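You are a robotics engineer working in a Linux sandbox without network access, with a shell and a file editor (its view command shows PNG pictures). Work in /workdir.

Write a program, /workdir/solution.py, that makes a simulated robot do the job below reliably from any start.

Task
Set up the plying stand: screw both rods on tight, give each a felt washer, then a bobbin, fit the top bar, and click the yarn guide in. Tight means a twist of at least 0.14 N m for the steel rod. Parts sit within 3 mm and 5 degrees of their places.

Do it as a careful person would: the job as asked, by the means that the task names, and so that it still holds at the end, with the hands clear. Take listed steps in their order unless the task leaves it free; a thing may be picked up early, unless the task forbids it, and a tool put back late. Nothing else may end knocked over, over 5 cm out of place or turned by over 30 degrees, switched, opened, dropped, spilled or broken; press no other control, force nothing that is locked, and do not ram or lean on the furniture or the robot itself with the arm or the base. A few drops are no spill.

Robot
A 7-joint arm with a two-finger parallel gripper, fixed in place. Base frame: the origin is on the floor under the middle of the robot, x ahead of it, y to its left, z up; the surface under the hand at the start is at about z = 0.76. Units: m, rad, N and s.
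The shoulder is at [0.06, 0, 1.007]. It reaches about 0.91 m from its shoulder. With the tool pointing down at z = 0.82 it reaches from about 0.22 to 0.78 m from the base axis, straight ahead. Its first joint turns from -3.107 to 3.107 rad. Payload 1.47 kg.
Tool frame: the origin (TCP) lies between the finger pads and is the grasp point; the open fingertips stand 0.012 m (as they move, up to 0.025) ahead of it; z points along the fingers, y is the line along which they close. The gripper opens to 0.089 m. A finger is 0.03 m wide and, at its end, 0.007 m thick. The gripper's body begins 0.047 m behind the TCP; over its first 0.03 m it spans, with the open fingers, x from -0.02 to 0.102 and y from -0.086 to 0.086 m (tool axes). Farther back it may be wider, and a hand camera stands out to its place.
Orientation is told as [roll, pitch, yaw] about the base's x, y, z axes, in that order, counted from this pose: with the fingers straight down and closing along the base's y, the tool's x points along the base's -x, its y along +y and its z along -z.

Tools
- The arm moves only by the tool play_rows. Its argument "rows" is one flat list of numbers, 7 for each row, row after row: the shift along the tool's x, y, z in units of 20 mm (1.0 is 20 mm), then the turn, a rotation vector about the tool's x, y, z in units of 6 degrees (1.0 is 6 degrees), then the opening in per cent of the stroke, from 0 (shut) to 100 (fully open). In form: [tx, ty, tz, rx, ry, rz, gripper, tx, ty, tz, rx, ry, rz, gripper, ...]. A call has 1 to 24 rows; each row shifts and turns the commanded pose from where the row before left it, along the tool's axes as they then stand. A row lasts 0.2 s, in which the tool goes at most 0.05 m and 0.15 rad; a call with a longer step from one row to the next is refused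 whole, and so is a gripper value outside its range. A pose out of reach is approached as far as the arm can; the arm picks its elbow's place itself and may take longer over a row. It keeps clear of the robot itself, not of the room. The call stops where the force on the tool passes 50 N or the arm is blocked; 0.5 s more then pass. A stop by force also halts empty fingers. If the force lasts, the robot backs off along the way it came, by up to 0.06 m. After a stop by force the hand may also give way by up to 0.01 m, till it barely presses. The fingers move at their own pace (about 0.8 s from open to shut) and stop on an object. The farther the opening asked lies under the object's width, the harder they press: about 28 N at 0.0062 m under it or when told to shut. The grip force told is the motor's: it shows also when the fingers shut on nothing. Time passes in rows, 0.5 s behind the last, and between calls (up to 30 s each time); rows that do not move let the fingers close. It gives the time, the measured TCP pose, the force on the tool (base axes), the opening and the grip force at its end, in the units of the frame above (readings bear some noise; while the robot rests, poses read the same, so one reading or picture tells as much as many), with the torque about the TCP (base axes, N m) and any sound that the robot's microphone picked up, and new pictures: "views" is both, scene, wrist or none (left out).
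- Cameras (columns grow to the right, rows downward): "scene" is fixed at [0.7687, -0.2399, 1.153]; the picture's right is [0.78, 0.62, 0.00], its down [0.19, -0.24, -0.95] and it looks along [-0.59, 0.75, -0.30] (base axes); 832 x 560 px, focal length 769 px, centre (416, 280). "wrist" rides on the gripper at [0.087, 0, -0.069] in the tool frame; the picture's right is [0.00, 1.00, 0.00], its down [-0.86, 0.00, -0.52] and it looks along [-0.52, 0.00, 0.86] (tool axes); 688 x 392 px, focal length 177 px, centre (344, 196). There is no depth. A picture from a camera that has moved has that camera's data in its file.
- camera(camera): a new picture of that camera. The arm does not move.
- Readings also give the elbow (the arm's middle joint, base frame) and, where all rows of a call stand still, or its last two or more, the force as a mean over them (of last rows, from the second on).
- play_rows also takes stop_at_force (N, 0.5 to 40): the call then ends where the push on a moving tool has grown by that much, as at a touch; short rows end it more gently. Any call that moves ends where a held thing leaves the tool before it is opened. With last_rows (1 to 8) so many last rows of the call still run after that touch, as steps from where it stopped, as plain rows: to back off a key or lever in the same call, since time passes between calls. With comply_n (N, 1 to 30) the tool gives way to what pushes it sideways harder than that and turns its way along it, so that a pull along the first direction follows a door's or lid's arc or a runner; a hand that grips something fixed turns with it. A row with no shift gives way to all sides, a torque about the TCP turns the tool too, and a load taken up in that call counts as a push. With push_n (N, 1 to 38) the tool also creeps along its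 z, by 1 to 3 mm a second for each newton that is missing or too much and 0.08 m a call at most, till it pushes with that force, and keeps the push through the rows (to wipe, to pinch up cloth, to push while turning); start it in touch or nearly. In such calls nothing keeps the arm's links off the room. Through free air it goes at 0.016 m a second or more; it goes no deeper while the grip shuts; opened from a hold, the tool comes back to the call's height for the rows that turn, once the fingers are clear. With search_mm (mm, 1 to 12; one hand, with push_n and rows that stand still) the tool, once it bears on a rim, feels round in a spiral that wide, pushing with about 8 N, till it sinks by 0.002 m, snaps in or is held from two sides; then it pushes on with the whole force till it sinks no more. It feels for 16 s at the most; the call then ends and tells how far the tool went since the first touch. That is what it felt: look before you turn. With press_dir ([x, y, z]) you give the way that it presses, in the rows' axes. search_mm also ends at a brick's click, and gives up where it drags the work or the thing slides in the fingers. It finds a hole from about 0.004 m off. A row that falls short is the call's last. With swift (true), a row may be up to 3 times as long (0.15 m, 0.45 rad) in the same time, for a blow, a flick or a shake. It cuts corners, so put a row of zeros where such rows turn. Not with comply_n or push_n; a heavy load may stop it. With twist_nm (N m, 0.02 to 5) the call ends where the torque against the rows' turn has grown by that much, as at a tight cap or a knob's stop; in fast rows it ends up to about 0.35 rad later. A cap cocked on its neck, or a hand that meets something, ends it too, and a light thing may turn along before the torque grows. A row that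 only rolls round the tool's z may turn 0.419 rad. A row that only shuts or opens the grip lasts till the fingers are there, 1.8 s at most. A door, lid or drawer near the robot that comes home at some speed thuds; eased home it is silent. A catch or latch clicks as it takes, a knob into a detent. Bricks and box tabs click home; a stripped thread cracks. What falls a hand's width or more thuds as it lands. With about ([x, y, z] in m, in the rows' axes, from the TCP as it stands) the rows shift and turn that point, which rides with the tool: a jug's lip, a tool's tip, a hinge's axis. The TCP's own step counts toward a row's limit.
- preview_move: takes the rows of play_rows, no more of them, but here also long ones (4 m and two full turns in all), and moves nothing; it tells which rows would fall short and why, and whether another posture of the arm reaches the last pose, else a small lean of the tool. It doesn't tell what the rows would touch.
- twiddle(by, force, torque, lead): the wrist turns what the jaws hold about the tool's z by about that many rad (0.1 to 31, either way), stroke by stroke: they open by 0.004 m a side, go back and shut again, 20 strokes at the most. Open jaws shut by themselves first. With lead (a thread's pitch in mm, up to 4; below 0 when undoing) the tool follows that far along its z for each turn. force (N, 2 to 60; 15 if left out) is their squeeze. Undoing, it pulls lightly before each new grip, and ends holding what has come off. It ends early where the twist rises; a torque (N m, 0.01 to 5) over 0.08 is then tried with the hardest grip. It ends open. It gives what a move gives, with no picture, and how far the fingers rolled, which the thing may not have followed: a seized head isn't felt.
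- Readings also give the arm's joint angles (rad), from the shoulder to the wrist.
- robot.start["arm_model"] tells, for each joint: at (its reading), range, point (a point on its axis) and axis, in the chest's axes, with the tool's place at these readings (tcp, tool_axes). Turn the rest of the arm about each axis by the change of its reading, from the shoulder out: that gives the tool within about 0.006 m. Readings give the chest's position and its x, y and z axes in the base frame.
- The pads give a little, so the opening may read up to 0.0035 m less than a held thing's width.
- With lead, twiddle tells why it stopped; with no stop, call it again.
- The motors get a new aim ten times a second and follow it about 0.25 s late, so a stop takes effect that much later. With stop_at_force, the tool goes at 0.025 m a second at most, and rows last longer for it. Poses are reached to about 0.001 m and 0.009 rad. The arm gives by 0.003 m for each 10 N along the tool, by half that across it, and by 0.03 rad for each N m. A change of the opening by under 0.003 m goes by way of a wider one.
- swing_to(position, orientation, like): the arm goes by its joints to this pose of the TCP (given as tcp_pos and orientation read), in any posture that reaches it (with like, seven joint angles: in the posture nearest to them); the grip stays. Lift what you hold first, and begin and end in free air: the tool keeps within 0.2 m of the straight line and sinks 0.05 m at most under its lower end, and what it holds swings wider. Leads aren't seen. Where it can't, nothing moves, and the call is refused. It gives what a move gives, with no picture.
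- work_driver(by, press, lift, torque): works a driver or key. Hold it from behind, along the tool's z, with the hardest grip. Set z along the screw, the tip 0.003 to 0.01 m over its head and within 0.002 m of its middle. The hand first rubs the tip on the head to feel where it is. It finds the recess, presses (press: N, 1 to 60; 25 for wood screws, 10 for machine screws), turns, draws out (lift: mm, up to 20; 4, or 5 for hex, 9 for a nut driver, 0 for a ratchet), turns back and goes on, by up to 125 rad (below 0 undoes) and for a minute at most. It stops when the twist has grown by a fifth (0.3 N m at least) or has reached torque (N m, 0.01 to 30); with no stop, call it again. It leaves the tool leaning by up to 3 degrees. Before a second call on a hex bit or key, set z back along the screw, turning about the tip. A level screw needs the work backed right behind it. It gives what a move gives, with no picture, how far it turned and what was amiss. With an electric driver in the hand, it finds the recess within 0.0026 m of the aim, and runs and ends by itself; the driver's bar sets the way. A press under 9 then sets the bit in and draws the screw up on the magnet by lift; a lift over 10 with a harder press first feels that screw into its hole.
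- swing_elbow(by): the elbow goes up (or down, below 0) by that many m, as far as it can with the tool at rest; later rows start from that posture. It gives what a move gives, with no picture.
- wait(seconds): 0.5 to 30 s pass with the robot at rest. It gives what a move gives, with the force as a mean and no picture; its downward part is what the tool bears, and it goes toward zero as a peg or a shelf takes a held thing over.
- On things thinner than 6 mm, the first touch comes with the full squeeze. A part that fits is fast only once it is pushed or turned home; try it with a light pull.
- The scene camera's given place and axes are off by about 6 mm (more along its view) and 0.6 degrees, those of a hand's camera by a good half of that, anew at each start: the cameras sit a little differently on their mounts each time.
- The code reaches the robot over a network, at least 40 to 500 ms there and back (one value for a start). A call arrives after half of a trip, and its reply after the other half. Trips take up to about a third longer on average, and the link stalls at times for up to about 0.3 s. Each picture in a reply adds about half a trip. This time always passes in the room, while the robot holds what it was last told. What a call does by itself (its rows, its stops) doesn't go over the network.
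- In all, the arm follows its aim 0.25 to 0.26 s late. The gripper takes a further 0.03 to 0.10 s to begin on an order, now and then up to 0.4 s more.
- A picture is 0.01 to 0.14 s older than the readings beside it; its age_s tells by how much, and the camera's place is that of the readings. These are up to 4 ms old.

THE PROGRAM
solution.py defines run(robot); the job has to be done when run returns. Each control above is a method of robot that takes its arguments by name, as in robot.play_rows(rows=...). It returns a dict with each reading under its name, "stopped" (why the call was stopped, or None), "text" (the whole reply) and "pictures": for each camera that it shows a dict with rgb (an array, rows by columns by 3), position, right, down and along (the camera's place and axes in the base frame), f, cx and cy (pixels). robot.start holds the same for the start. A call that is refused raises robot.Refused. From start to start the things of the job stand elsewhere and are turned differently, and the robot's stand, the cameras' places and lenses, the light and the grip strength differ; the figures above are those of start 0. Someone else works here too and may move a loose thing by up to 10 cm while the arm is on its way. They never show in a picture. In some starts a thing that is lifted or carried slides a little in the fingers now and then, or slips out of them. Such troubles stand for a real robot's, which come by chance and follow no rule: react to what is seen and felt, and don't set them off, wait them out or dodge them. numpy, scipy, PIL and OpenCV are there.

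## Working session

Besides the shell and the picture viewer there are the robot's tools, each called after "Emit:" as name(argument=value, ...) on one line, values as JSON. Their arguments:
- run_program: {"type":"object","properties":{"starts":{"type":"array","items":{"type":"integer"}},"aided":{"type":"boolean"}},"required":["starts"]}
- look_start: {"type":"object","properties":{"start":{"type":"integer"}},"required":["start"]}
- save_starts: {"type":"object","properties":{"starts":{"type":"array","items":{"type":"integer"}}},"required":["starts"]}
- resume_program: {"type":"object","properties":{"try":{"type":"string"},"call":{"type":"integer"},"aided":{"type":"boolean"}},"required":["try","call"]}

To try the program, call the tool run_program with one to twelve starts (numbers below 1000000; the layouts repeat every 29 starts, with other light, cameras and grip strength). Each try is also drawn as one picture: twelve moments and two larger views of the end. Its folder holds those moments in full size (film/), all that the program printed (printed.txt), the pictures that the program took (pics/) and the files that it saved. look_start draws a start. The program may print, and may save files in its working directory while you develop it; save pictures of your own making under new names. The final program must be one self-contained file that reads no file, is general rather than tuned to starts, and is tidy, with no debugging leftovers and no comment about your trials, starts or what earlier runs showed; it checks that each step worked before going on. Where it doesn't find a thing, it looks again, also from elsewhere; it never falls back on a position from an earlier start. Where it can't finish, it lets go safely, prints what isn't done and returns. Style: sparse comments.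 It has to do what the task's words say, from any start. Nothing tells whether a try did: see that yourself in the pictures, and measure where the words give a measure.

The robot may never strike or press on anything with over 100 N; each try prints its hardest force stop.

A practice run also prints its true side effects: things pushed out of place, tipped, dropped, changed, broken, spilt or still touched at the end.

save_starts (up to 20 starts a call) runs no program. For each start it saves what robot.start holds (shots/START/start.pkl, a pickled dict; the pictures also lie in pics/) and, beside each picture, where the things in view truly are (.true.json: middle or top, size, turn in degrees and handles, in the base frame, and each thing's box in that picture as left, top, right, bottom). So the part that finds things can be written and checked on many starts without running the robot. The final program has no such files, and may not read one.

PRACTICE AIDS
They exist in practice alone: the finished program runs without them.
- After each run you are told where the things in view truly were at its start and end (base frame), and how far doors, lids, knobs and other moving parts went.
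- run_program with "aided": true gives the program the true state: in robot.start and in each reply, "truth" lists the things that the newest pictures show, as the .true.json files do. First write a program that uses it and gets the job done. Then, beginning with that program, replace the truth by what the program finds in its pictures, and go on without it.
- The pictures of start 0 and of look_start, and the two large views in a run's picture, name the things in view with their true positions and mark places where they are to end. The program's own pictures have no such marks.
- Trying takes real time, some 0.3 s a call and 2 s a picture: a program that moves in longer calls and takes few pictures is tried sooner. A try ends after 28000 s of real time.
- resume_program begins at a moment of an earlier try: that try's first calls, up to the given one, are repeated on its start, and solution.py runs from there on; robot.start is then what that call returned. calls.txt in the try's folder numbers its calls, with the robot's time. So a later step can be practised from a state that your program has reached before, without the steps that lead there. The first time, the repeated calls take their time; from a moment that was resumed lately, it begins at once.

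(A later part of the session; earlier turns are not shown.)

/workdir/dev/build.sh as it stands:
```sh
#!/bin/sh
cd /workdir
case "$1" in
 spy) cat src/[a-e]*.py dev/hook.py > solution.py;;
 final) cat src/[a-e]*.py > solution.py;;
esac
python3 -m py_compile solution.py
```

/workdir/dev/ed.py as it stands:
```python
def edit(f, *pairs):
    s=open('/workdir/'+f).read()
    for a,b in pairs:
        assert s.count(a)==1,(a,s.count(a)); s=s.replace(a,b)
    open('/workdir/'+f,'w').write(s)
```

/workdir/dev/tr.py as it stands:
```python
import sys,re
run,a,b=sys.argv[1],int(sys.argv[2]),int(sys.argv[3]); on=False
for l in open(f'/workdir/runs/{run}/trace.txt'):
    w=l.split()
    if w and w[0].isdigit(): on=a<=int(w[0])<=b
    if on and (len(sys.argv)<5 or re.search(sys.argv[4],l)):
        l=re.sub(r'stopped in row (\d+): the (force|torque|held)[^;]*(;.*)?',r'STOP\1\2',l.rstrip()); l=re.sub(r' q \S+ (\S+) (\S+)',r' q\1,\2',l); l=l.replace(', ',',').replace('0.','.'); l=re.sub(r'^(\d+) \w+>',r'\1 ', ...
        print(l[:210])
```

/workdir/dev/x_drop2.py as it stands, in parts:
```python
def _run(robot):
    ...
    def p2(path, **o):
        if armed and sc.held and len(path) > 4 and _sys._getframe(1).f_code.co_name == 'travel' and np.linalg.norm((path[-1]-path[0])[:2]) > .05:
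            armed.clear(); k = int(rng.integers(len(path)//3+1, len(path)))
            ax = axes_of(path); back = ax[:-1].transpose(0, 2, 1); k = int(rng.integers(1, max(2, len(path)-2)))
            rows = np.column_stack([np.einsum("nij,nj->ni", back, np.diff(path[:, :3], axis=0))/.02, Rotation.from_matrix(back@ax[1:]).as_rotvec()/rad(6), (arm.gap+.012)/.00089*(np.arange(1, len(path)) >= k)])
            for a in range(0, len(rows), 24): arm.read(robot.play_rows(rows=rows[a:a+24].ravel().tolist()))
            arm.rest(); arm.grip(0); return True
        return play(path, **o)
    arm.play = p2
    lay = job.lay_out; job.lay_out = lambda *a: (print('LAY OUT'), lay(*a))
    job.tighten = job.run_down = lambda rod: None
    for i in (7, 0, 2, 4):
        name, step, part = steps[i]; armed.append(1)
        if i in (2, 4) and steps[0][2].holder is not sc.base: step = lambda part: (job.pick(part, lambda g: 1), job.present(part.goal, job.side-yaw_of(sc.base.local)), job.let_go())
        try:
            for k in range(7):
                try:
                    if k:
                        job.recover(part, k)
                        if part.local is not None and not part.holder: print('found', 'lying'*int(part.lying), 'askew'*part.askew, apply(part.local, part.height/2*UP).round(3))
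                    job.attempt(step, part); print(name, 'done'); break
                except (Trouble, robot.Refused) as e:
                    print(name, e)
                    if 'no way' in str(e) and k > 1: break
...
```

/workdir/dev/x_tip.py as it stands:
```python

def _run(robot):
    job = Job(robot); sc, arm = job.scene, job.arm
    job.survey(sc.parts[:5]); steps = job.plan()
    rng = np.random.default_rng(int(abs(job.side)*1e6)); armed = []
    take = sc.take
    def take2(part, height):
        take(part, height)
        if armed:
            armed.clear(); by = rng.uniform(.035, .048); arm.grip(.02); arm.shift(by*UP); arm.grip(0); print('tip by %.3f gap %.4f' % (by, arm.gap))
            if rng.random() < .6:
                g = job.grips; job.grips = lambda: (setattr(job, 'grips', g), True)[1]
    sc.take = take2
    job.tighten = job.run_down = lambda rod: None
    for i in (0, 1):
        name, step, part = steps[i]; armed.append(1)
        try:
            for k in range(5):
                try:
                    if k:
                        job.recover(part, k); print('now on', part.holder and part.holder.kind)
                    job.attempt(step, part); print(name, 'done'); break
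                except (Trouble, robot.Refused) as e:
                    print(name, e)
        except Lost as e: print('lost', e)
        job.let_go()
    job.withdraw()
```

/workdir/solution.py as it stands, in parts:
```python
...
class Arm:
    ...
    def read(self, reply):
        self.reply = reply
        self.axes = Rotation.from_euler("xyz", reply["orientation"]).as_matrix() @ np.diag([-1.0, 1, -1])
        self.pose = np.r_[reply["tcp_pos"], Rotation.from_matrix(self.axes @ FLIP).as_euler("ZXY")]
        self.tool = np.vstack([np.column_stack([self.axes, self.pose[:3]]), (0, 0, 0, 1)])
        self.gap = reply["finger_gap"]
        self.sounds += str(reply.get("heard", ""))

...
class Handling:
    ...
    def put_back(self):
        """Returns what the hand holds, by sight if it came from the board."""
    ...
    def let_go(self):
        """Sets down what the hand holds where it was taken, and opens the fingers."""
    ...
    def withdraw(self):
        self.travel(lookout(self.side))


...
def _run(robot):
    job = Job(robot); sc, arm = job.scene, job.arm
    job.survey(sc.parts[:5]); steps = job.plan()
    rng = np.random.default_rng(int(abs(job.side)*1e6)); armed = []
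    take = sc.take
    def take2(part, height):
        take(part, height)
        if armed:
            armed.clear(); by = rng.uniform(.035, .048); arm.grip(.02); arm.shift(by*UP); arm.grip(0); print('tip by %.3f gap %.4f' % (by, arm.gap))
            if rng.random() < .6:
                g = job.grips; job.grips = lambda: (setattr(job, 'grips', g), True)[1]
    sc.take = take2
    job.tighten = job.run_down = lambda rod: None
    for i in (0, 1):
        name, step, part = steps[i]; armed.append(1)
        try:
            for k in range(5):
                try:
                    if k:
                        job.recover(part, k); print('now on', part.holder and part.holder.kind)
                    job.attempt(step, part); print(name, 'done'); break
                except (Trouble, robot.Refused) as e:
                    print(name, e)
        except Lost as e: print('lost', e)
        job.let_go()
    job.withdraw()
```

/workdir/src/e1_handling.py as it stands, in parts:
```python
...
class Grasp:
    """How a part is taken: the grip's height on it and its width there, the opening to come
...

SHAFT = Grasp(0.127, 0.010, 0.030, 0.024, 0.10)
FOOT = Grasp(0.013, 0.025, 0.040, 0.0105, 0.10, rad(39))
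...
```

Emit:
run_program(starts=[3,6,26,11,14], aided=true)

```text
start 3: the program ran to its end; ended at 231 s after 133 calls; force stops 0; side effects: none; picture: runs/029_start3/film.png
truly, at the start (base frame, m): plying stand base middle [0.489, 0.523, 0.779], turned 58.0 degrees; felt washer middle [0.542, 0.38, 0.789], turned -39.0 degrees; plying bobbin middle [0.194, 0.586, 0.81], turned -77.0 degrees; felt washer middle [0.595, 0.337, 0.789], turned -39.0 degrees; plying bobbin middle [0.301, 0.52, 0.81], turned 160.0 degrees; top bar middle [0.226, 0.804, 0.767], turned 56.0 degrees; steel rod middle [0.583, 0.424, 0.856], turned -39.0 degrees; steel rod middle [0.629, 0.386, 0.856], turned -39.0 degrees; yarn guide middle [0.53, 0.312, 0.81], turned -39.0 degrees; parts board middle [0.568, 0.359, 0.775], turned -39.0 degrees
truly, at the end (base frame, m): plying stand base middle [0.488, 0.524, 0.779], turned 57.0 degrees; felt washer middle [0.541, 0.382, 0.789], turned -39.0 degrees; plying bobbin middle [0.194, 0.586, 0.81], turned -77.0 degrees; felt washer middle [0.595, 0.338, 0.789], turned -39.0 degrees; plying bobbin middle [0.301, 0.52, 0.81], turned 160.0 degrees; top bar middle [0.226, 0.804, 0.767], turned 56.0 degrees; steel rod middle [0.502, 0.575, 0.874], turned -61.0 degrees; steel rod middle [0.448, 0.491, 0.874], turned -154.0 degrees; yarn guide middle [0.53, 0.313, 0.81], turned -39.0 degrees; parts board middle [0.568, 0.36, 0.775], turned -39.0 degrees
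truly, parts that move: ball winder crank turns from 0 (shut) to 360 (open) degrees: 0 at the start, 0 to 0 on the way, 0 at the end; ball winder chuck turns from 0 (shut) to 360 (open) degrees: 0 at the start, 0 to 0 on the way, 0 at the end; ball winder guide arm turns from 0 (shut) to 75 (open) degrees: 0 at the start, 0 to 0 on the way, 0 at the end
tip by 0.040 gap 0.0060
a rod the rod has slipped
now on board
a rod done
tip by 0.045 gap 0.0058
a rod the rod has slipped
now on board
a rod done

start 6: the program ran to its end; ended at 202 s after 108 calls; force stops 0; side effects: none; picture: runs/029_start6/film.png
truly, at the start (base frame, m): plying stand base middle [0.504, 0.504, 0.779], turned 130.0 degrees; felt washer middle [0.612, 0.345, 0.789], turned -29.0 degrees; plying bobbin middle [0.394, 0.405, 0.81], turned -134.0 degrees; felt washer middle [0.672, 0.311, 0.789], turned -29.0 degrees; plying bobbin middle [0.325, 0.646, 0.81], turned 95.0 degrees; top bar middle [0.286, 0.518, 0.767], turned 135.0 degrees; steel rod middle [0.645, 0.395, 0.856], turned -29.0 degrees; steel rod middle [0.698, 0.365, 0.856], turned -29.0 degrees; yarn guide middle [0.613, 0.275, 0.81], turned -29.0 degrees
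truly, at the end (base frame, m): plying stand base middle [0.504, 0.504, 0.779], turned 130.0 degrees; felt washer middle [0.612, 0.345, 0.789], turned -29.0 degrees; plying bobbin middle [0.394, 0.405, 0.81], turned -134.0 degrees; felt washer middle [0.672, 0.311, 0.789], turned -29.0 degrees; plying bobbin middle [0.325, 0.646, 0.81], turned 95.0 degrees; top bar middle [0.286, 0.518, 0.767], turned 135.0 degrees; steel rod middle [0.524, 0.456, 0.874], turned -144.0 degrees; steel rod middle [0.46, 0.532, 0.874], turned -99.0 degrees; yarn guide middle [0.613, 0.275, 0.81], turned -29.0 degrees; parts board middle [0.642, 0.328, 0.775], turned -29.0 degrees
truly, parts that move: ball winder crank turns from 0 (shut) to 360 (open) degrees: 0 at the start, 0 to 0 on the way, 0 at the end; ball winder chuck turns from 0 (shut) to 360 (open) degrees: 0 at the start, 0 to 0 on the way, 0 at the end; ball winder guide arm turns from 0 (shut) to 75 (open) degrees: 0 at the start, 0 to 0 on the way, 0 at the end
tip by 0.040 gap 0.0060
a rod the rod has slipped
now on board
a rod done
tip by 0.043 gap 0.0062
a rod done

start 26: the program ran to its end; ended at 401 s after 203 calls; force stops 0; side effects: ply rod2 is still touched; picture: runs/029_start26/film.png
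truly, at the start (base frame, m): plying stand base middle [0.563, 0.486, 0.779], turned 132.0 degrees; felt washer middle [0.51, 0.289, 0.789], turned -39.0 degrees; plying bobbin middle [0.41, 0.398, 0.81], turned 88.0 degrees; felt washer middle [0.563, 0.245, 0.789], turned -39.0 degrees; plying bobbin middle [0.384, 0.548, 0.81], turned -34.0 degrees; top bar middle [0.222, 0.616, 0.767], turned -134.0 degrees; steel rod middle [0.551, 0.332, 0.856], turned -39.0 degrees; steel rod middle [0.598, 0.295, 0.856], turned -39.0 degrees; yarn guide middle [0.499, 0.22, 0.81], turned -39.0 degrees; parts board middle [0.537, 0.267, 0.775], turned -39.0 degrees; ball winder crank middle [0.764, 0.382, 0.823], turned to 0.0 degrees (shut 0.0, open 360.0)
truly, at the end (base frame, m): plying stand base middle [0.563, 0.487, 0.779], turned 132.0 degrees; felt washer middle [0.51, 0.289, 0.789], turned -39.0 degrees; plying bobbin middle [0.41, 0.398, 0.81], turned 88.0 degrees; felt washer middle [0.563, 0.245, 0.789], turned -39.0 degrees; plying bobbin middle [0.384, 0.548, 0.81], turned -34.0 degrees; top bar middle [0.222, 0.616, 0.767], turned -134.0 degrees; steel rod middle [0.517, 0.513, 0.874], turned 137.0 degrees; steel rod middle [0.579, 0.444, 0.875], turned -12.0 degrees; yarn guide middle [0.499, 0.22, 0.81], turned -39.0 degrees; ball winder crank middle [0.764, 0.382, 0.823], turned to 0.0 degrees (shut 0.0, open 360.0); parts board middle [0.537, 0.267, 0.775], turned -39.0 degrees; ball winder chuck middle [0.819, 0.539, 0.811], turned to 0.0 degrees (shut 0.0, open 360.0); ball winder core middle [0.608, 0.735, 0.807], turned -45.0 degrees; ball winder guide arm middle [0.919, 0.481, 0.868], turned to 0.0 degrees (shut 0.0, open 75.0); ball winder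 core middle [0.509, 0.75, 0.807], turned -45.0 degrees; small yarn cone middle [0.863, 0.721, 0.847], turned -45.0 degrees
truly, parts that move: ball winder crank turns from 0 (shut) to 360 (open) degrees: 0 at the start, 0 to 0 on the way, 0 at the end; ball winder chuck turns from 0 (shut) to 360 (open) degrees: 0 at the start, 0 to 0 on the way, 0 at the end; ball winder guide arm turns from 0 (shut) to 75 (open) degrees: 0 at the start, 0 to 0 on the way, 0 at the end
tip by 0.041 gap 0.0062
a rod the rod has slipped
a rod the rod does not go on
now on None
a rod done
tip by 0.042 gap 0.0061
a rod the rod has slipped
a rod no free way for the hand
a rod no free way for the hand
Traceback (most recent call last):
  File "solution.py", line 1698, in run
    try: _run(spy)
         ~~~~^^^^^
  File "solution.py", line 1721, in _run
    job.recover(part, k); print('now on', part.holder and part.holder.kind)
                                                          ^^^^^^^^^^^^^^^^
AttributeError: 'str' object has no attribute 'kind'. Did you mean: 'find'?

start 11: the program ran to its end; ended at 183 s after 105 calls; force stops 0; side effects: ply rod2 is still touched; picture: runs/029_start11/film.png
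truly, at the start (base frame, m): plying stand base middle [0.55, 0.472, 0.779], turned -44.0 degrees; felt washer middle [0.677, 0.305, 0.789], turned -43.0 degrees; plying bobbin middle [0.37, 0.514, 0.81], turned 127.0 degrees; felt washer middle [0.727, 0.258, 0.789], turned -43.0 degrees; plying bobbin middle [0.416, 0.605, 0.81], turned 105.0 degrees; top bar middle [0.425, 0.359, 0.767], turned -162.0 degrees; steel rod middle [0.721, 0.346, 0.856], turned -43.0 degrees; steel rod middle [0.765, 0.305, 0.856], turned -43.0 degrees; yarn guide middle [0.661, 0.238, 0.81], turned -43.0 degrees; parts board middle [0.702, 0.282, 0.775], turned -43.0 degrees
truly, at the end (base frame, m): plying stand base middle [0.55, 0.472, 0.779], turned -44.0 degrees; felt washer middle [0.677, 0.305, 0.789], turned -43.0 degrees; plying bobbin middle [0.37, 0.514, 0.81], turned 127.0 degrees; felt washer middle [0.727, 0.258, 0.789], turned -43.0 degrees; plying bobbin middle [0.416, 0.605, 0.81], turned 105.0 degrees; top bar middle [0.425, 0.359, 0.767], turned -162.0 degrees; steel rod middle [0.597, 0.449, 0.874], turned -105.0 degrees; steel rod middle [0.466, 0.455, 0.991], turned 42.0 degrees; yarn guide middle [0.661, 0.238, 0.81], turned -43.0 degrees; ball winder core middle [0.544, 0.714, 0.807], turned -45.0 degrees; ball winder core middle [0.643, 0.7, 0.807], turned -45.0 degrees; parts board middle [0.702, 0.282, 0.775], turned -43.0 degrees; ball winder crank middle [0.799, 0.347, 0.823], turned to 0.0 degrees (shut 0.0, open 360.0)
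truly, parts that move: ball winder crank turns from 0 (shut) to 360 (open) degrees: 0 at the start, 0 to 0 on the way, 0 at the end; ball winder chuck turns from 0 (shut) to 360 (open) degrees: 0 at the start, 0 to 0 on the way, 0 at the end; ball winder guide arm turns from 0 (shut) to 75 (open) degrees: 0 at the start, 0 to 0 on the way, 0 at the end
tip by 0.039 gap 0.0060
a rod the rod has slipped
now on board
a rod done
tip by 0.042 gap 0.0062
a rod the hand did not get to its place
Traceback (most recent call last):
  File "solution.py", line 1698, in run
    try: _run(spy)
         ~~~~^^^^^
  File "solution.py", line 1721, in _run
    job.recover(part, k); print('now on', part.holder and part.holder.kind)
                                                          ^^^^^^^^^^^^^^^^
AttributeError: 'str' object has no attribute 'kind'. Did you mean: 'find'?

start 14: the program ran to its end; ended at 166 s after 102 calls; force stops 0; side effects: none; picture: runs/029_start14/film.png
truly, at the start (base frame, m): plying stand base middle [0.431, 0.299, 0.779], turned 52.0 degrees; felt washer middle [0.53, 0.208, 0.789], turned -28.0 degrees; plying bobbin middle [0.295, 0.356, 0.81], turned -39.0 degrees; felt washer middle [0.591, 0.176, 0.789], turned -28.0 degrees; plying bobbin middle [0.331, 0.509, 0.81], turned -25.0 degrees; top bar middle [0.182, 0.447, 0.767], turned 172.0 degrees; steel rod middle [0.562, 0.259, 0.856], turned -28.0 degrees; steel rod middle [0.615, 0.231, 0.856], turned -28.0 degrees; yarn guide middle [0.532, 0.139, 0.81], turned -28.0 degrees; parts board middle [0.561, 0.192, 0.775], turned -28.0 degrees
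truly, at the end (base frame, m): plying stand base middle [0.43, 0.3, 0.779], turned 52.0 degrees; felt washer middle [0.53, 0.208, 0.789], turned -28.0 degrees; plying bobbin middle [0.295, 0.356, 0.81], turned -39.0 degrees; felt washer middle [0.591, 0.176, 0.789], turned -28.0 degrees; plying bobbin middle [0.331, 0.509, 0.81], turned -25.0 degrees; top bar middle [0.182, 0.447, 0.767], turned 172.0 degrees; steel rod middle [0.387, 0.27, 0.874], turned -72.0 degrees; steel rod middle [0.449, 0.349, 0.874], turned -52.0 degrees; yarn guide middle [0.532, 0.139, 0.81], turned -28.0 degrees; parts board middle [0.56, 0.192, 0.775], turned -28.0 degrees; ball winder crank middle [0.728, 0.276, 0.823], turned to 0.0 degrees (shut 0.0, open 360.0)
truly, parts that move: ball winder crank turns from 0 (shut) to 360 (open) degrees: 0 at the start, 0 to 0 on the way, 0 at the end; ball winder chuck turns from 0 (shut) to 360 (open) degrees: 0 at the start, 0 to 0 on the way, 0 at the end; ball winder guide arm turns from 0 (shut) to 75 (open) degrees: 0 at the start, 0 to 0 on the way, 0 at the end
tip by 0.037 gap 0.0059
a rod the rod has slipped
now on board
a rod done
tip by 0.044 gap 0.0061
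a rod done
```

```bash
cd /workdir; python3 dev/tr.py 029_start26 13 75 | cut -c1-150; echo; python3 dev/tr.py 029_start26 185 205 | cut -c1-150
```

```text
13 shut>grip t41 [.549,.3354,.9082] [.002,.21,-.89] F [-.5,-.9,.1] .04 gap .0103 q1.559,-1.862
14 take2>grip t43 [.549,.3354,.9082] [.002,.21,-.89] F [.2,-.9,.1] -.01 gap .02 q1.559,-1.862
15 take2>shift t44 [.5487,.3344,.9492] [.002,.21,-.89] F [.0,.0,-.5] .04 gap .02 q1.491,-1.836
16 take2>grip t46 [.5487,.3346,.95] [.002,.21,-.89] F [.3,-.2,-.3] .01 gap .0062 q1.489,-1.836
   ## tip by .041 gap .0062
17 pick>shift t47 [.5477,.3346,.9785] [.002,.21,-.89] F [-.4,-.1,-1.3] -.01 gap .0062 q1.433,-1.819
18 pick>look camera
   ##    rodH .14 [-.   .1 41.3] moved [.1 .1 . ]
19 present>travel t50 [.5072,.3074,1.1083] [.0,.209,-.892] F [.2,-.7,-2.5] .0 gap .0062 q1.293,-1.754
20 present>travel t53 [.5107,.5141,.9597] [.0,.209,-.637] F [-.6,-1.4,6.2] -.04 gap .0063 q.63,-1.712
21 present>travel t54 [.514,.5156,.9596] [.008,.209,-.635] F [-.7,-1.3,11.4] -.01 gap .0064 q.588,-1.712
22 settle>swing t55 [.5136,.5147,.9596] [.003,.208,-.637] F [-.2,-1.1,6.4] .01 gap .0064 q.592,-1.712
23 present>look camera
   ##    base .83 [-.3  .6  . ] rodH .07 [ 6.5  3.6 39.5] moved [-.1 -.3 -.1]
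24 settle>swing t57 [.5134,.515,.9596] [-.004,.208,-.637] F [-.4,-1.6,1.2] .0 gap .0064 q.525,-1.705
25 descend>shift t59 [.513,.5141,.9595] [-.003,.21,-.639] F [-.4,-.6,1.7] .0 gap .0064 q.552,-1.707 STOP3force
26 present>shift t60 [.5142,.5153,.9663] [.004,.209,-.637] F [-.1,.3,-1.1] .02 gap .0059 q.41,-1.696
   ## a rod the rod has slipped
27 present>travel t62 [.4176,.4059,1.1537] [.004,.21,-.644] F [-.7,.1,-.3] .0 gap .0059 q1.086,-1.696
28 present>travel t65 [.5419,.3306,1.1452] [.002,.21,-.89] F [-1.0,-1.3,-.1] -.01 gap .0059 q.717,-1.686
29 present>travel t66 [.5443,.3265,.9955] [-.003,.209,-.89] F [.2,.9,-1.9] -.03 gap .0059 q1.422,-1.805
30 settle>swing t68 [.5426,.3304,.9981] [-.003,.209,-.89] F [.2,.2,-2.0] .01 gap .0059 q1.415,-1.796
31 present>look camera
   ##    rodH .16 [ 5.  -5.1 -2.2] moved [.1 1.  .1]
32 settle>swing t70 [.5427,.3302,.9979] [-.003,.209,-.89] F [-.2,.3,-1.6] .01 gap .0059 q1.415,-1.796
33 descend>shift t72 [.5443,.3298,.9704] [-.003,.209,-.89] F [-.2,-.2,-1.1] -.01 gap .0059 q1.475,-1.812
34 present>shift t73 [.5431,.3301,.9713] [-.003,.209,-.89] F [.1,.6,-1.1] .02 gap .0059 q1.478,-1.81
35 present>look camera
   ##    base .68 [-.1  .7 -. ] rodH .15 [ 4.5 -5.3 -2.1] moved [.  .1 .2]
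36 settle>swing t75 [.5422,.3302,.9667] [-.003,.209,-.89] F [.2,-.1,-.8] -.03 gap .0059 q1.492,-1.812
37 descend>shift t77 [.5431,.3307,.9486] [-.003,.209,-.89] F [-.8,.4,-.2] -.01 gap .0059 q1.524,-1.82 STOP6force
38 descend>shift t78 [.5425,.3304,.9488] [-.003,.209,-.89] F [.7,-1.3,-.5] .0 gap .0059 q1.529,-1.819 STOP3force
39 present>shift t80 [.5418,.33,.957] [-.003,.209,-.89] F [-.1,-.1,-.4] .03 gap .0059 q1.515,-1.813
40 present>look camera
   ##    base .65 [-.   .8  . ] rodH .15 [ 4.3 -5.7 -1.9] moved [-3.3  .9 13.7]
41 settle>swing t82 [.5489,.3354,.9658] [-.003,.209,-.89] F [.6,.9,-.5] -.03 gap .0059 q1.447,-1.805
42 descend>shift t83 [.5486,.3346,.9586] [-.003,.209,-.89] F [-.1,-.4,-.7] -.02 gap .0059 q1.466,-1.808 STOP4force
43 descend>shift t85 [.5494,.3351,.9586] [-.003,.209,-.89] F [.6,.3,1.1] .01 gap .0059 q1.461,-1.808 STOP3force
44 present>shift t86 [.5494,.3351,.9666] [-.003,.209,-.89] F [.2,-.5,-1.5] -.05 gap .0059 q1.443,-1.803
45 present>look camera
   ##    base .69 [ .   .7 -. ] rodH .13 [ 4.9 -4.4  2. ] moved [-.   1.2 -. ]
46 settle>swing t89 [.5485,.3355,.9612] [-.003,.209,-.89] F [-.5,-.5,-1.7] .02 gap .0059 q1.459,-1.805
47 descend>shift t90 [.5485,.3344,.9584] [-.003,.209,-.89] F [-.1,.1,.0] .02 gap .0059 q1.468,-1.806 STOP3force
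48 descend>shift t91 [.5485,.335,.9585] [-.003,.208,-.89] F [.2,-.1,.2] .02 gap .0059 q1.466,-1.805 STOP3force
49 present>shift t92 [.5487,.3345,.9654] [-.009,.209,-.89] F [.3,-.7,-1.6] .0 gap .0059 q1.445,-1.799
50 present>look camera
   ##    base .70 [-.   .6 -. ] rodH .13 [ 5.  -5.3  1.9] moved [-.2  .3 -.1]
51 settle>swing t94 [.5502,.3339,.9612] [-.007,.209,-.89] F [.0,.4,-.9] -.01 gap .0059 q1.452,-1.805
52 descend>shift t96 [.5499,.3337,.9585] [-.007,.209,-.89] F [.1,-.1,.4] -.03 gap .0059 q1.457,-1.806 STOP3force
53 descend>shift t97 [.5495,.3337,.9584] [-.007,.209,-.89] F [.1,-.5,-.1] .04 gap .0059 q1.459,-1.805 STOP3force
54 present>shift t98 [.5494,.3326,.9671] [-.007,.209,-.89] F [.1,-.6,-2.1] -.01 gap .0059 q1.443,-1.801
55 present>look camera
   ##    base .70 [ .   .8 -. ] rodH .13 [ 4.9 -4.9  1.6] moved [.2 .3 . ]
56 settle>swing t101 [.5474,.3355,.9615] [-.007,.209,-.89] F [.2,.1,-.6] -.03 gap .0059 q1.457,-1.799
57 descend>shift t102 [.5477,.3358,.9582] [-.007,.209,-.89] F [-.6,.3,-.2] -.05 gap .0059 q1.464,-1.799 STOP3force
58 descend>shift t103 [.5484,.3355,.9583] [-.005,.21,-.89] F [-.1,-.3,-.1] -.02 gap .0059 q1.461,-1.799 STOP2force
59 insert>press t121 [.5478,.3355,.9569] [-.005,.209,-.907] F [.7,-.1,3.5] .04 gap .0059 q1.475,-1.778 the tool went since the first touch: [-.0008,-.
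60 descend>shift t122 [.5476,.3351,.9569] [.0,.211,-.896] F [.1,.3,1.2] .02 gap .0059 q1.48,-1.792 STOP3force
61 present>shift t123 [.5455,.3349,.9642] [-.014,.211,-.897] F [-.4,-.5,-1.6] -.02 gap .0059 q1.454,-1.782
62 present>look camera
   ##    base .67 [ .1  .8 -. ] rodH .20 [ 4.6 -3.3  1.7] moved [.4 .8 .1]
63 settle>swing t125 [.5499,.3358,.9609] [-.014,.211,-.897] F [.1,-.3,-.9] .01 gap .0059 q1.44,-1.785
64 descend>shift t126 [.5509,.3348,.9567] [-.012,.211,-.897] F [.8,.5,.2] .02 gap .0059 q1.445,-1.789 STOP3force
65 descend>shift t128 [.5512,.3343,.9566] [-.014,.213,-.897] F [-.2,.3,.3] .03 gap .0059 q1.443,-1.789 STOP3force
66 present>shift t129 [.5507,.3339,.9653] [-.014,.211,-.897] F [-.3,-.2,-1.9] .01 gap .0059 q1.429,-1.785
67 present>look camera
   ##    base .71 [ .1  .8 -. ] rodH .20 [ 4.7 -2.9  2.3] moved [.6 .4 .2]
68 settle>swing t131 [.5476,.3348,.9599] [-.019,.206,-.889] F [.2,.4,-.7] -.02 gap .0059 q1.445,-1.785
69 descend>shift t132 [.5481,.3348,.9566] [-.019,.204,-.89] F [.8,.2,.6] -.04 gap .0059 q1.449,-1.787 STOP3force
70 descend>shift t134 [.5482,.3344,.9566] [-.021,.206,-.89] F [-.1,.1,.6] .03 gap .0059 q1.449,-1.787 STOP3force
71 present>shift t135 [.5475,.334,.9641] [-.021,.206,-.89] F [-.1,.3,-2.1] .04 gap .0059 q1.435,-1.784
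72 present>look camera
   ##    base .69 [ .1  .6 -. ] rodH .25 [ 4.3 -2.9  1.2] moved [.8 .5 .3]
73 settle>swing t137 [.5496,.3352,.9594] [-.019,.203,-.894] F [2.6,-.4,-1.5] .03 gap .0059 q1.436,-1.78
74 descend>shift t138 [.5495,.3355,.9566] [-.017,.199,-.897] F [-.7,-1.0,-.7] .01 gap .0059 q1.449,-1.775 STOP3force
75 descend>shift t140 [.5488,.3348,.9565] [-.017,.199,-.897] F [-.4,.1,.0] -.01 gap .0059 q1.454,-1.775 STOP3force

185 reach_round>look camera
   ##    rod .87 [-.6 -.   .1]
186 settle>swing t374 [.5965,.2982,.9866] [.0,.209,-1.244] F [.4,-.1,.3] -.01 gap .0299 q1.372,-1.468
187 descend>shift t378 [.5949,.2992,.9092] [.0,.209,-1.244] F [-.8,-.4,.4] -.01 gap .0304 q1.531,-1.494
188 reach_round>look camera
   ##    base .78 [-.8  .1  . ] rod .62 [-.8  .   . ]
189 reach_round>shift t380 [.5972,.298,.9079] [.0,.209,-1.244] F [.0,.2,.8] .0 gap .0304 q1.525,-1.497
190 shut>grip t381 [.597,.2984,.9076] [.0,.209,-1.244] F [-.4,-1.0,.0] -.04 gap .0101 q1.525,-1.496
191 take2>grip t382 [.597,.2983,.9075] [.0,.209,-1.244] F [-.3,-.1,.6] .01 gap .0202 q1.525,-1.496
192 take2>shift t384 [.5966,.2964,.95] [.0,.209,-1.244] F [-.8,.1,.1] -.04 gap .0202 q1.457,-1.484
193 take2>grip t385 [.5967,.2966,.95] [.0,.209,-1.244] F [1.0,.4,-.6] -.02 gap .0061 q1.456,-1.484
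   ## tip by .042 gap .0061
194 pick>shift t387 [.5976,.2984,.9795] [.0,.209,-1.244] F [.4,-.3,-.9] -.02 gap .0061 q1.384,-1.468
195 pick>look camera
   ##    rodH .14 [ .6 -.3 42.8] moved [.6 .1 .3]
196 present>travel t390 [.5295,.2614,1.1117] [.0,.209,-1.244] F [.2,.5,-.2] .02 gap .0061 q1.396,-1.457
197 present>travel t394 [.5838,.4416,.9589] [.011,.206,-.698] F [.4,-1.1,15.3] -.01 gap .0067 q.52,-1.737
198 present>travel t395 [.5811,.4394,.9509] [-.011,.206,-.704] F [-2.0,-2.2,16.0] -.01 gap .007 q.525,-1.733
199 settle>swing t396 [.5794,.4393,.9508] [-.016,.203,-.704] F [-2.7,-2.7,3.0] -.01 gap .0071 q.562,-1.73
200 present>look camera
   ##    base .79 [-.3  .1 -. ] rodH .07 [ 6.3  1.8 31. ] moved [.1 .  .1]
201 settle>swing t398 [.5794,.4393,.9508] [-.016,.204,-.704] F [-2.6,-2.3,3.1] .0 gap .0071 q.562,-1.73
202 descend>shift t399 [.579,.4388,.9505] [-.023,.204,-.705] F [-.8,-1.5,2.9] .0 gap .0065 q.511,-1.728 STOP3force
203 present>shift t400 [.5826,.441,.9577] [-.002,.206,-.697] F [-.5,-.9,-1.0] .02 gap .0059 q.429,-1.74
   ## a rod the rod has slipped
   ## a rod no free way for the hand
   ## a rod no free way for the hand
   ## Traceback (most recent call last):
  File "solution.py",line 1698,in run
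    try: _run(spy)
         ~~~~^^^^^
  File "solution.py",line 1721,in _run
    job.recover(part,k); print('now on',part.holder and part.holder.kind)
                                                          ^^^^^^^^^^^^^^^^
AttributeError: 'str' object has no attribute 'kind'. Did you mean: 'find'?

   ##   wall 474 cpu 74
```

```bash
cd /workdir; python3 - <<'E'
import sys; sys.path[:0]=['dev']
from ed import edit
edit('src/e1_handling.py',("SHAFT = Grasp(0.127, 0.010, 0.030, 0.024, 0.10)","SHAFT = Grasp(0.127, 0.010, 0.030, 0.024, 0.10, give=0.002)"))
edit('dev/x_tip.py',("part.holder and part.holder.kind","getattr(part.holder, 'kind', part.holder)"))
E
dev/build.sh spy; cat dev/x_tip.py >> solution.py
```

```text
(no output)
```

Emit:
run_program(starts=[26,11,19,22], aided=true)

```text
start 26: the program ran to its end; ended at 260 s after 142 calls; force stops 0; side effects: none; picture: runs/030_start26/film.png
truly, at the start (base frame, m): plying stand base middle [0.563, 0.486, 0.779], turned 132.0 degrees; felt washer middle [0.51, 0.289, 0.789], turned -39.0 degrees; plying bobbin middle [0.41, 0.398, 0.81], turned 88.0 degrees; felt washer middle [0.563, 0.245, 0.789], turned -39.0 degrees; plying bobbin middle [0.384, 0.548, 0.81], turned -34.0 degrees; top bar middle [0.222, 0.616, 0.767], turned -134.0 degrees; steel rod middle [0.551, 0.332, 0.856], turned -39.0 degrees; steel rod middle [0.598, 0.295, 0.856], turned -39.0 degrees; yarn guide middle [0.499, 0.22, 0.81], turned -39.0 degrees; parts board middle [0.537, 0.267, 0.775], turned -39.0 degrees; ball winder crank middle [0.764, 0.382, 0.823], turned to 0.0 degrees (shut 0.0, open 360.0)
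truly, at the end (base frame, m): plying stand base middle [0.563, 0.487, 0.779], turned 133.0 degrees; felt washer middle [0.51, 0.289, 0.789], turned -39.0 degrees; plying bobbin middle [0.41, 0.398, 0.81], turned 88.0 degrees; felt washer middle [0.563, 0.245, 0.789], turned -39.0 degrees; plying bobbin middle [0.384, 0.548, 0.81], turned -34.0 degrees; top bar middle [0.222, 0.616, 0.767], turned -134.0 degrees; steel rod middle [0.518, 0.513, 0.874], turned 158.0 degrees; steel rod middle [0.585, 0.439, 0.874], turned -42.0 degrees; yarn guide middle [0.499, 0.22, 0.81], turned -39.0 degrees; parts board middle [0.536, 0.267, 0.775], turned -39.0 degrees
truly, parts that move: ball winder crank turns from 0 (shut) to 360 (open) degrees: 0 at the start, 0 to 0 on the way, 0 at the end; ball winder chuck turns from 0 (shut) to 360 (open) degrees: 0 at the start, 0 to 0 on the way, 0 at the end; ball winder guide arm turns from 0 (shut) to 75 (open) degrees: 0 at the start, 0 to 0 on the way, 0 at the end
tip by 0.041 gap 0.0060
a rod the rod has slipped
now on board
a rod done
tip by 0.042 gap 0.0064
a rod the rod has slipped
now on board
a rod done

start 11: the program ran to its end; ended at 246 s after 145 calls; force stops 0; side effects: none; picture: runs/030_start11/film.png
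truly, at the start (base frame, m): plying stand base middle [0.55, 0.472, 0.779], turned -44.0 degrees; felt washer middle [0.677, 0.305, 0.789], turned -43.0 degrees; plying bobbin middle [0.37, 0.514, 0.81], turned 127.0 degrees; felt washer middle [0.727, 0.258, 0.789], turned -43.0 degrees; plying bobbin middle [0.416, 0.605, 0.81], turned 105.0 degrees; top bar middle [0.425, 0.359, 0.767], turned -162.0 degrees; steel rod middle [0.721, 0.346, 0.856], turned -43.0 degrees; steel rod middle [0.765, 0.305, 0.856], turned -43.0 degrees; yarn guide middle [0.661, 0.238, 0.81], turned -43.0 degrees; parts board middle [0.702, 0.282, 0.775], turned -43.0 degrees
truly, at the end (base frame, m): plying stand base middle [0.549, 0.47, 0.779], turned -45.0 degrees; felt washer middle [0.674, 0.305, 0.789], turned -42.0 degrees; plying bobbin middle [0.37, 0.514, 0.81], turned 127.0 degrees; felt washer middle [0.725, 0.259, 0.789], turned -42.0 degrees; plying bobbin middle [0.416, 0.605, 0.81], turned 105.0 degrees; top bar middle [0.425, 0.359, 0.767], turned -162.0 degrees; steel rod middle [0.596, 0.446, 0.874], turned -107.0 degrees; steel rod middle [0.525, 0.517, 0.874], turned -124.0 degrees; yarn guide middle [0.66, 0.238, 0.81], turned -42.0 degrees; parts board middle [0.7, 0.282, 0.775], turned -42.0 degrees
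truly, parts that move: ball winder crank turns from 0 (shut) to 360 (open) degrees: 0 at the start, 0 to 0 on the way, 0 at the end; ball winder chuck turns from 0 (shut) to 360 (open) degrees: 0 at the start, 0 to 0 on the way, 0 at the end; ball winder guide arm turns from 0 (shut) to 75 (open) degrees: 0 at the start, 0 to 0 on the way, 0 at the end
tip by 0.039 gap 0.0059
a rod the rod has slipped
now on board
a rod done
tip by 0.042 gap 0.0062
a rod the rod has slipped
now on board
a rod done

start 19: the program ran to its end; ended at 269 s after 139 calls; force stops 0; side effects: none; picture: runs/030_start19/film.png
truly, at the start (base frame, m): plying stand base middle [0.454, 0.496, 0.779], turned 105.0 degrees; felt washer middle [0.544, 0.257, 0.789], turned -53.0 degrees; plying bobbin middle [0.359, 0.318, 0.81], turned -3.0 degrees; felt washer middle [0.585, 0.202, 0.789], turned -53.0 degrees; plying bobbin middle [0.254, 0.42, 0.81], turned 81.0 degrees; top bar middle [0.313, 0.642, 0.767], turned -39.0 degrees; steel rod middle [0.594, 0.289, 0.856], turned -53.0 degrees; steel rod middle [0.63, 0.241, 0.856], turned -53.0 degrees; yarn guide middle [0.516, 0.193, 0.81], turned -53.0 degrees
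truly, at the end (base frame, m): plying stand base middle [0.454, 0.496, 0.779], turned 105.0 degrees; felt washer middle [0.543, 0.257, 0.789], turned -53.0 degrees; plying bobbin middle [0.359, 0.318, 0.81], turned -3.0 degrees; felt washer middle [0.584, 0.202, 0.789], turned -53.0 degrees; plying bobbin middle [0.254, 0.42, 0.81], turned 81.0 degrees; top bar middle [0.313, 0.642, 0.767], turned -39.0 degrees; steel rod middle [0.426, 0.541, 0.874], turned -110.0 degrees; steel rod middle [0.451, 0.444, 0.874], turned -119.0 degrees; yarn guide middle [0.516, 0.193, 0.81], turned -53.0 degrees; parts board middle [0.564, 0.229, 0.775], turned -53.0 degrees; ball winder crank middle [0.728, 0.346, 0.823], turned to 0.0 degrees (shut 0.0, open 360.0)
truly, parts that move: ball winder crank turns from 0 (shut) to 360 (open) degrees: 0 at the start, 0 to 0 on the way, 0 at the end; ball winder chuck turns from 0 (shut) to 360 (open) degrees: 0 at the start, 0 to 0 on the way, 0 at the end; ball winder guide arm turns from 0 (shut) to 75 (open) degrees: 0 at the start, 0 to 0 on the way, 0 at the end
tip by 0.048 gap 0.0061
a rod the rod has slipped
now on board
a rod done
tip by 0.046 gap 0.0060
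a rod the rod has slipped
now on board
a rod done

start 22: the program ran to its end; ended at 222 s after 136 calls; force stops 0; side effects: none; picture: runs/030_start22/film.png
truly, at the start (base frame, m): plying stand base middle [0.409, 0.435, 0.779], turned -136.0 degrees; felt washer middle [0.466, 0.309, 0.789], turned -61.0 degrees; plying bobbin middle [0.335, 0.559, 0.81], turned 149.0 degrees; felt washer middle [0.499, 0.249, 0.789], turned -61.0 degrees; plying bobbin middle [0.264, 0.329, 0.81], turned -22.0 degrees; top bar middle [0.155, 0.608, 0.767], turned 98.0 degrees; steel rod middle [0.521, 0.334, 0.856], turned -61.0 degrees; steel rod middle [0.55, 0.282, 0.856], turned -61.0 degrees; yarn guide middle [0.43, 0.25, 0.81], turned -61.0 degrees; parts board middle [0.483, 0.279, 0.775], turned -61.0 degrees
truly, at the end (base frame, m): plying stand base middle [0.409, 0.435, 0.779], turned -136.0 degrees; felt washer middle [0.466, 0.309, 0.789], turned -61.0 degrees; plying bobbin middle [0.335, 0.559, 0.81], turned 149.0 degrees; felt washer middle [0.499, 0.249, 0.789], turned -61.0 degrees; plying bobbin middle [0.264, 0.329, 0.81], turned -22.0 degrees; top bar middle [0.155, 0.608, 0.767], turned 98.0 degrees; steel rod middle [0.384, 0.389, 0.874], turned -67.0 degrees; steel rod middle [0.456, 0.458, 0.874], turned -67.0 degrees; yarn guide middle [0.43, 0.25, 0.81], turned -61.0 degrees; parts board middle [0.483, 0.279, 0.775], turned -61.0 degrees; ball winder crank middle [0.693, 0.311, 0.823], turned to 0.0 degrees (shut 0.0, open 360.0)
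truly, parts that move: ball winder crank turns from 0 (shut) to 360 (open) degrees: 0 at the start, 0 to 0 on the way, 0 at the end; ball winder chuck turns from 0 (shut) to 360 (open) degrees: 0 at the start, 0 to 0 on the way, 0 at the end; ball winder guide arm turns from 0 (shut) to 75 (open) degrees: 0 at the start, 0 to 0 on the way, 0 at the end
tip by 0.042 gap 0.0058
a rod the rod has slipped
now on board
a rod done
tip by 0.035 gap 0.0060
a rod the rod has slipped
now on board
a rod done
```

```bash
cd /workdir; python3 - <<'E'
s=open('dev/x_drop2.py').read()
s=s.replace("np.linalg.norm((path[-1]-path[0])[:2]) > .05","(np.linalg.norm((path[-1]-path[0])[:2]) > .05 or rng.random() < .6)").replace("for i in (7, 0, 2, 4):","for i in (0, 1):").replace("range(7)","range(9)").replace("        job.let_go()\n    job.withdraw()","        job.put_back()\n    job.withdraw()")
open('dev/x_drop3.py','w').write(s)
E
dev/build.sh spy; cat dev/x_drop3.py >> solution.py
```

```text
(no output)
```

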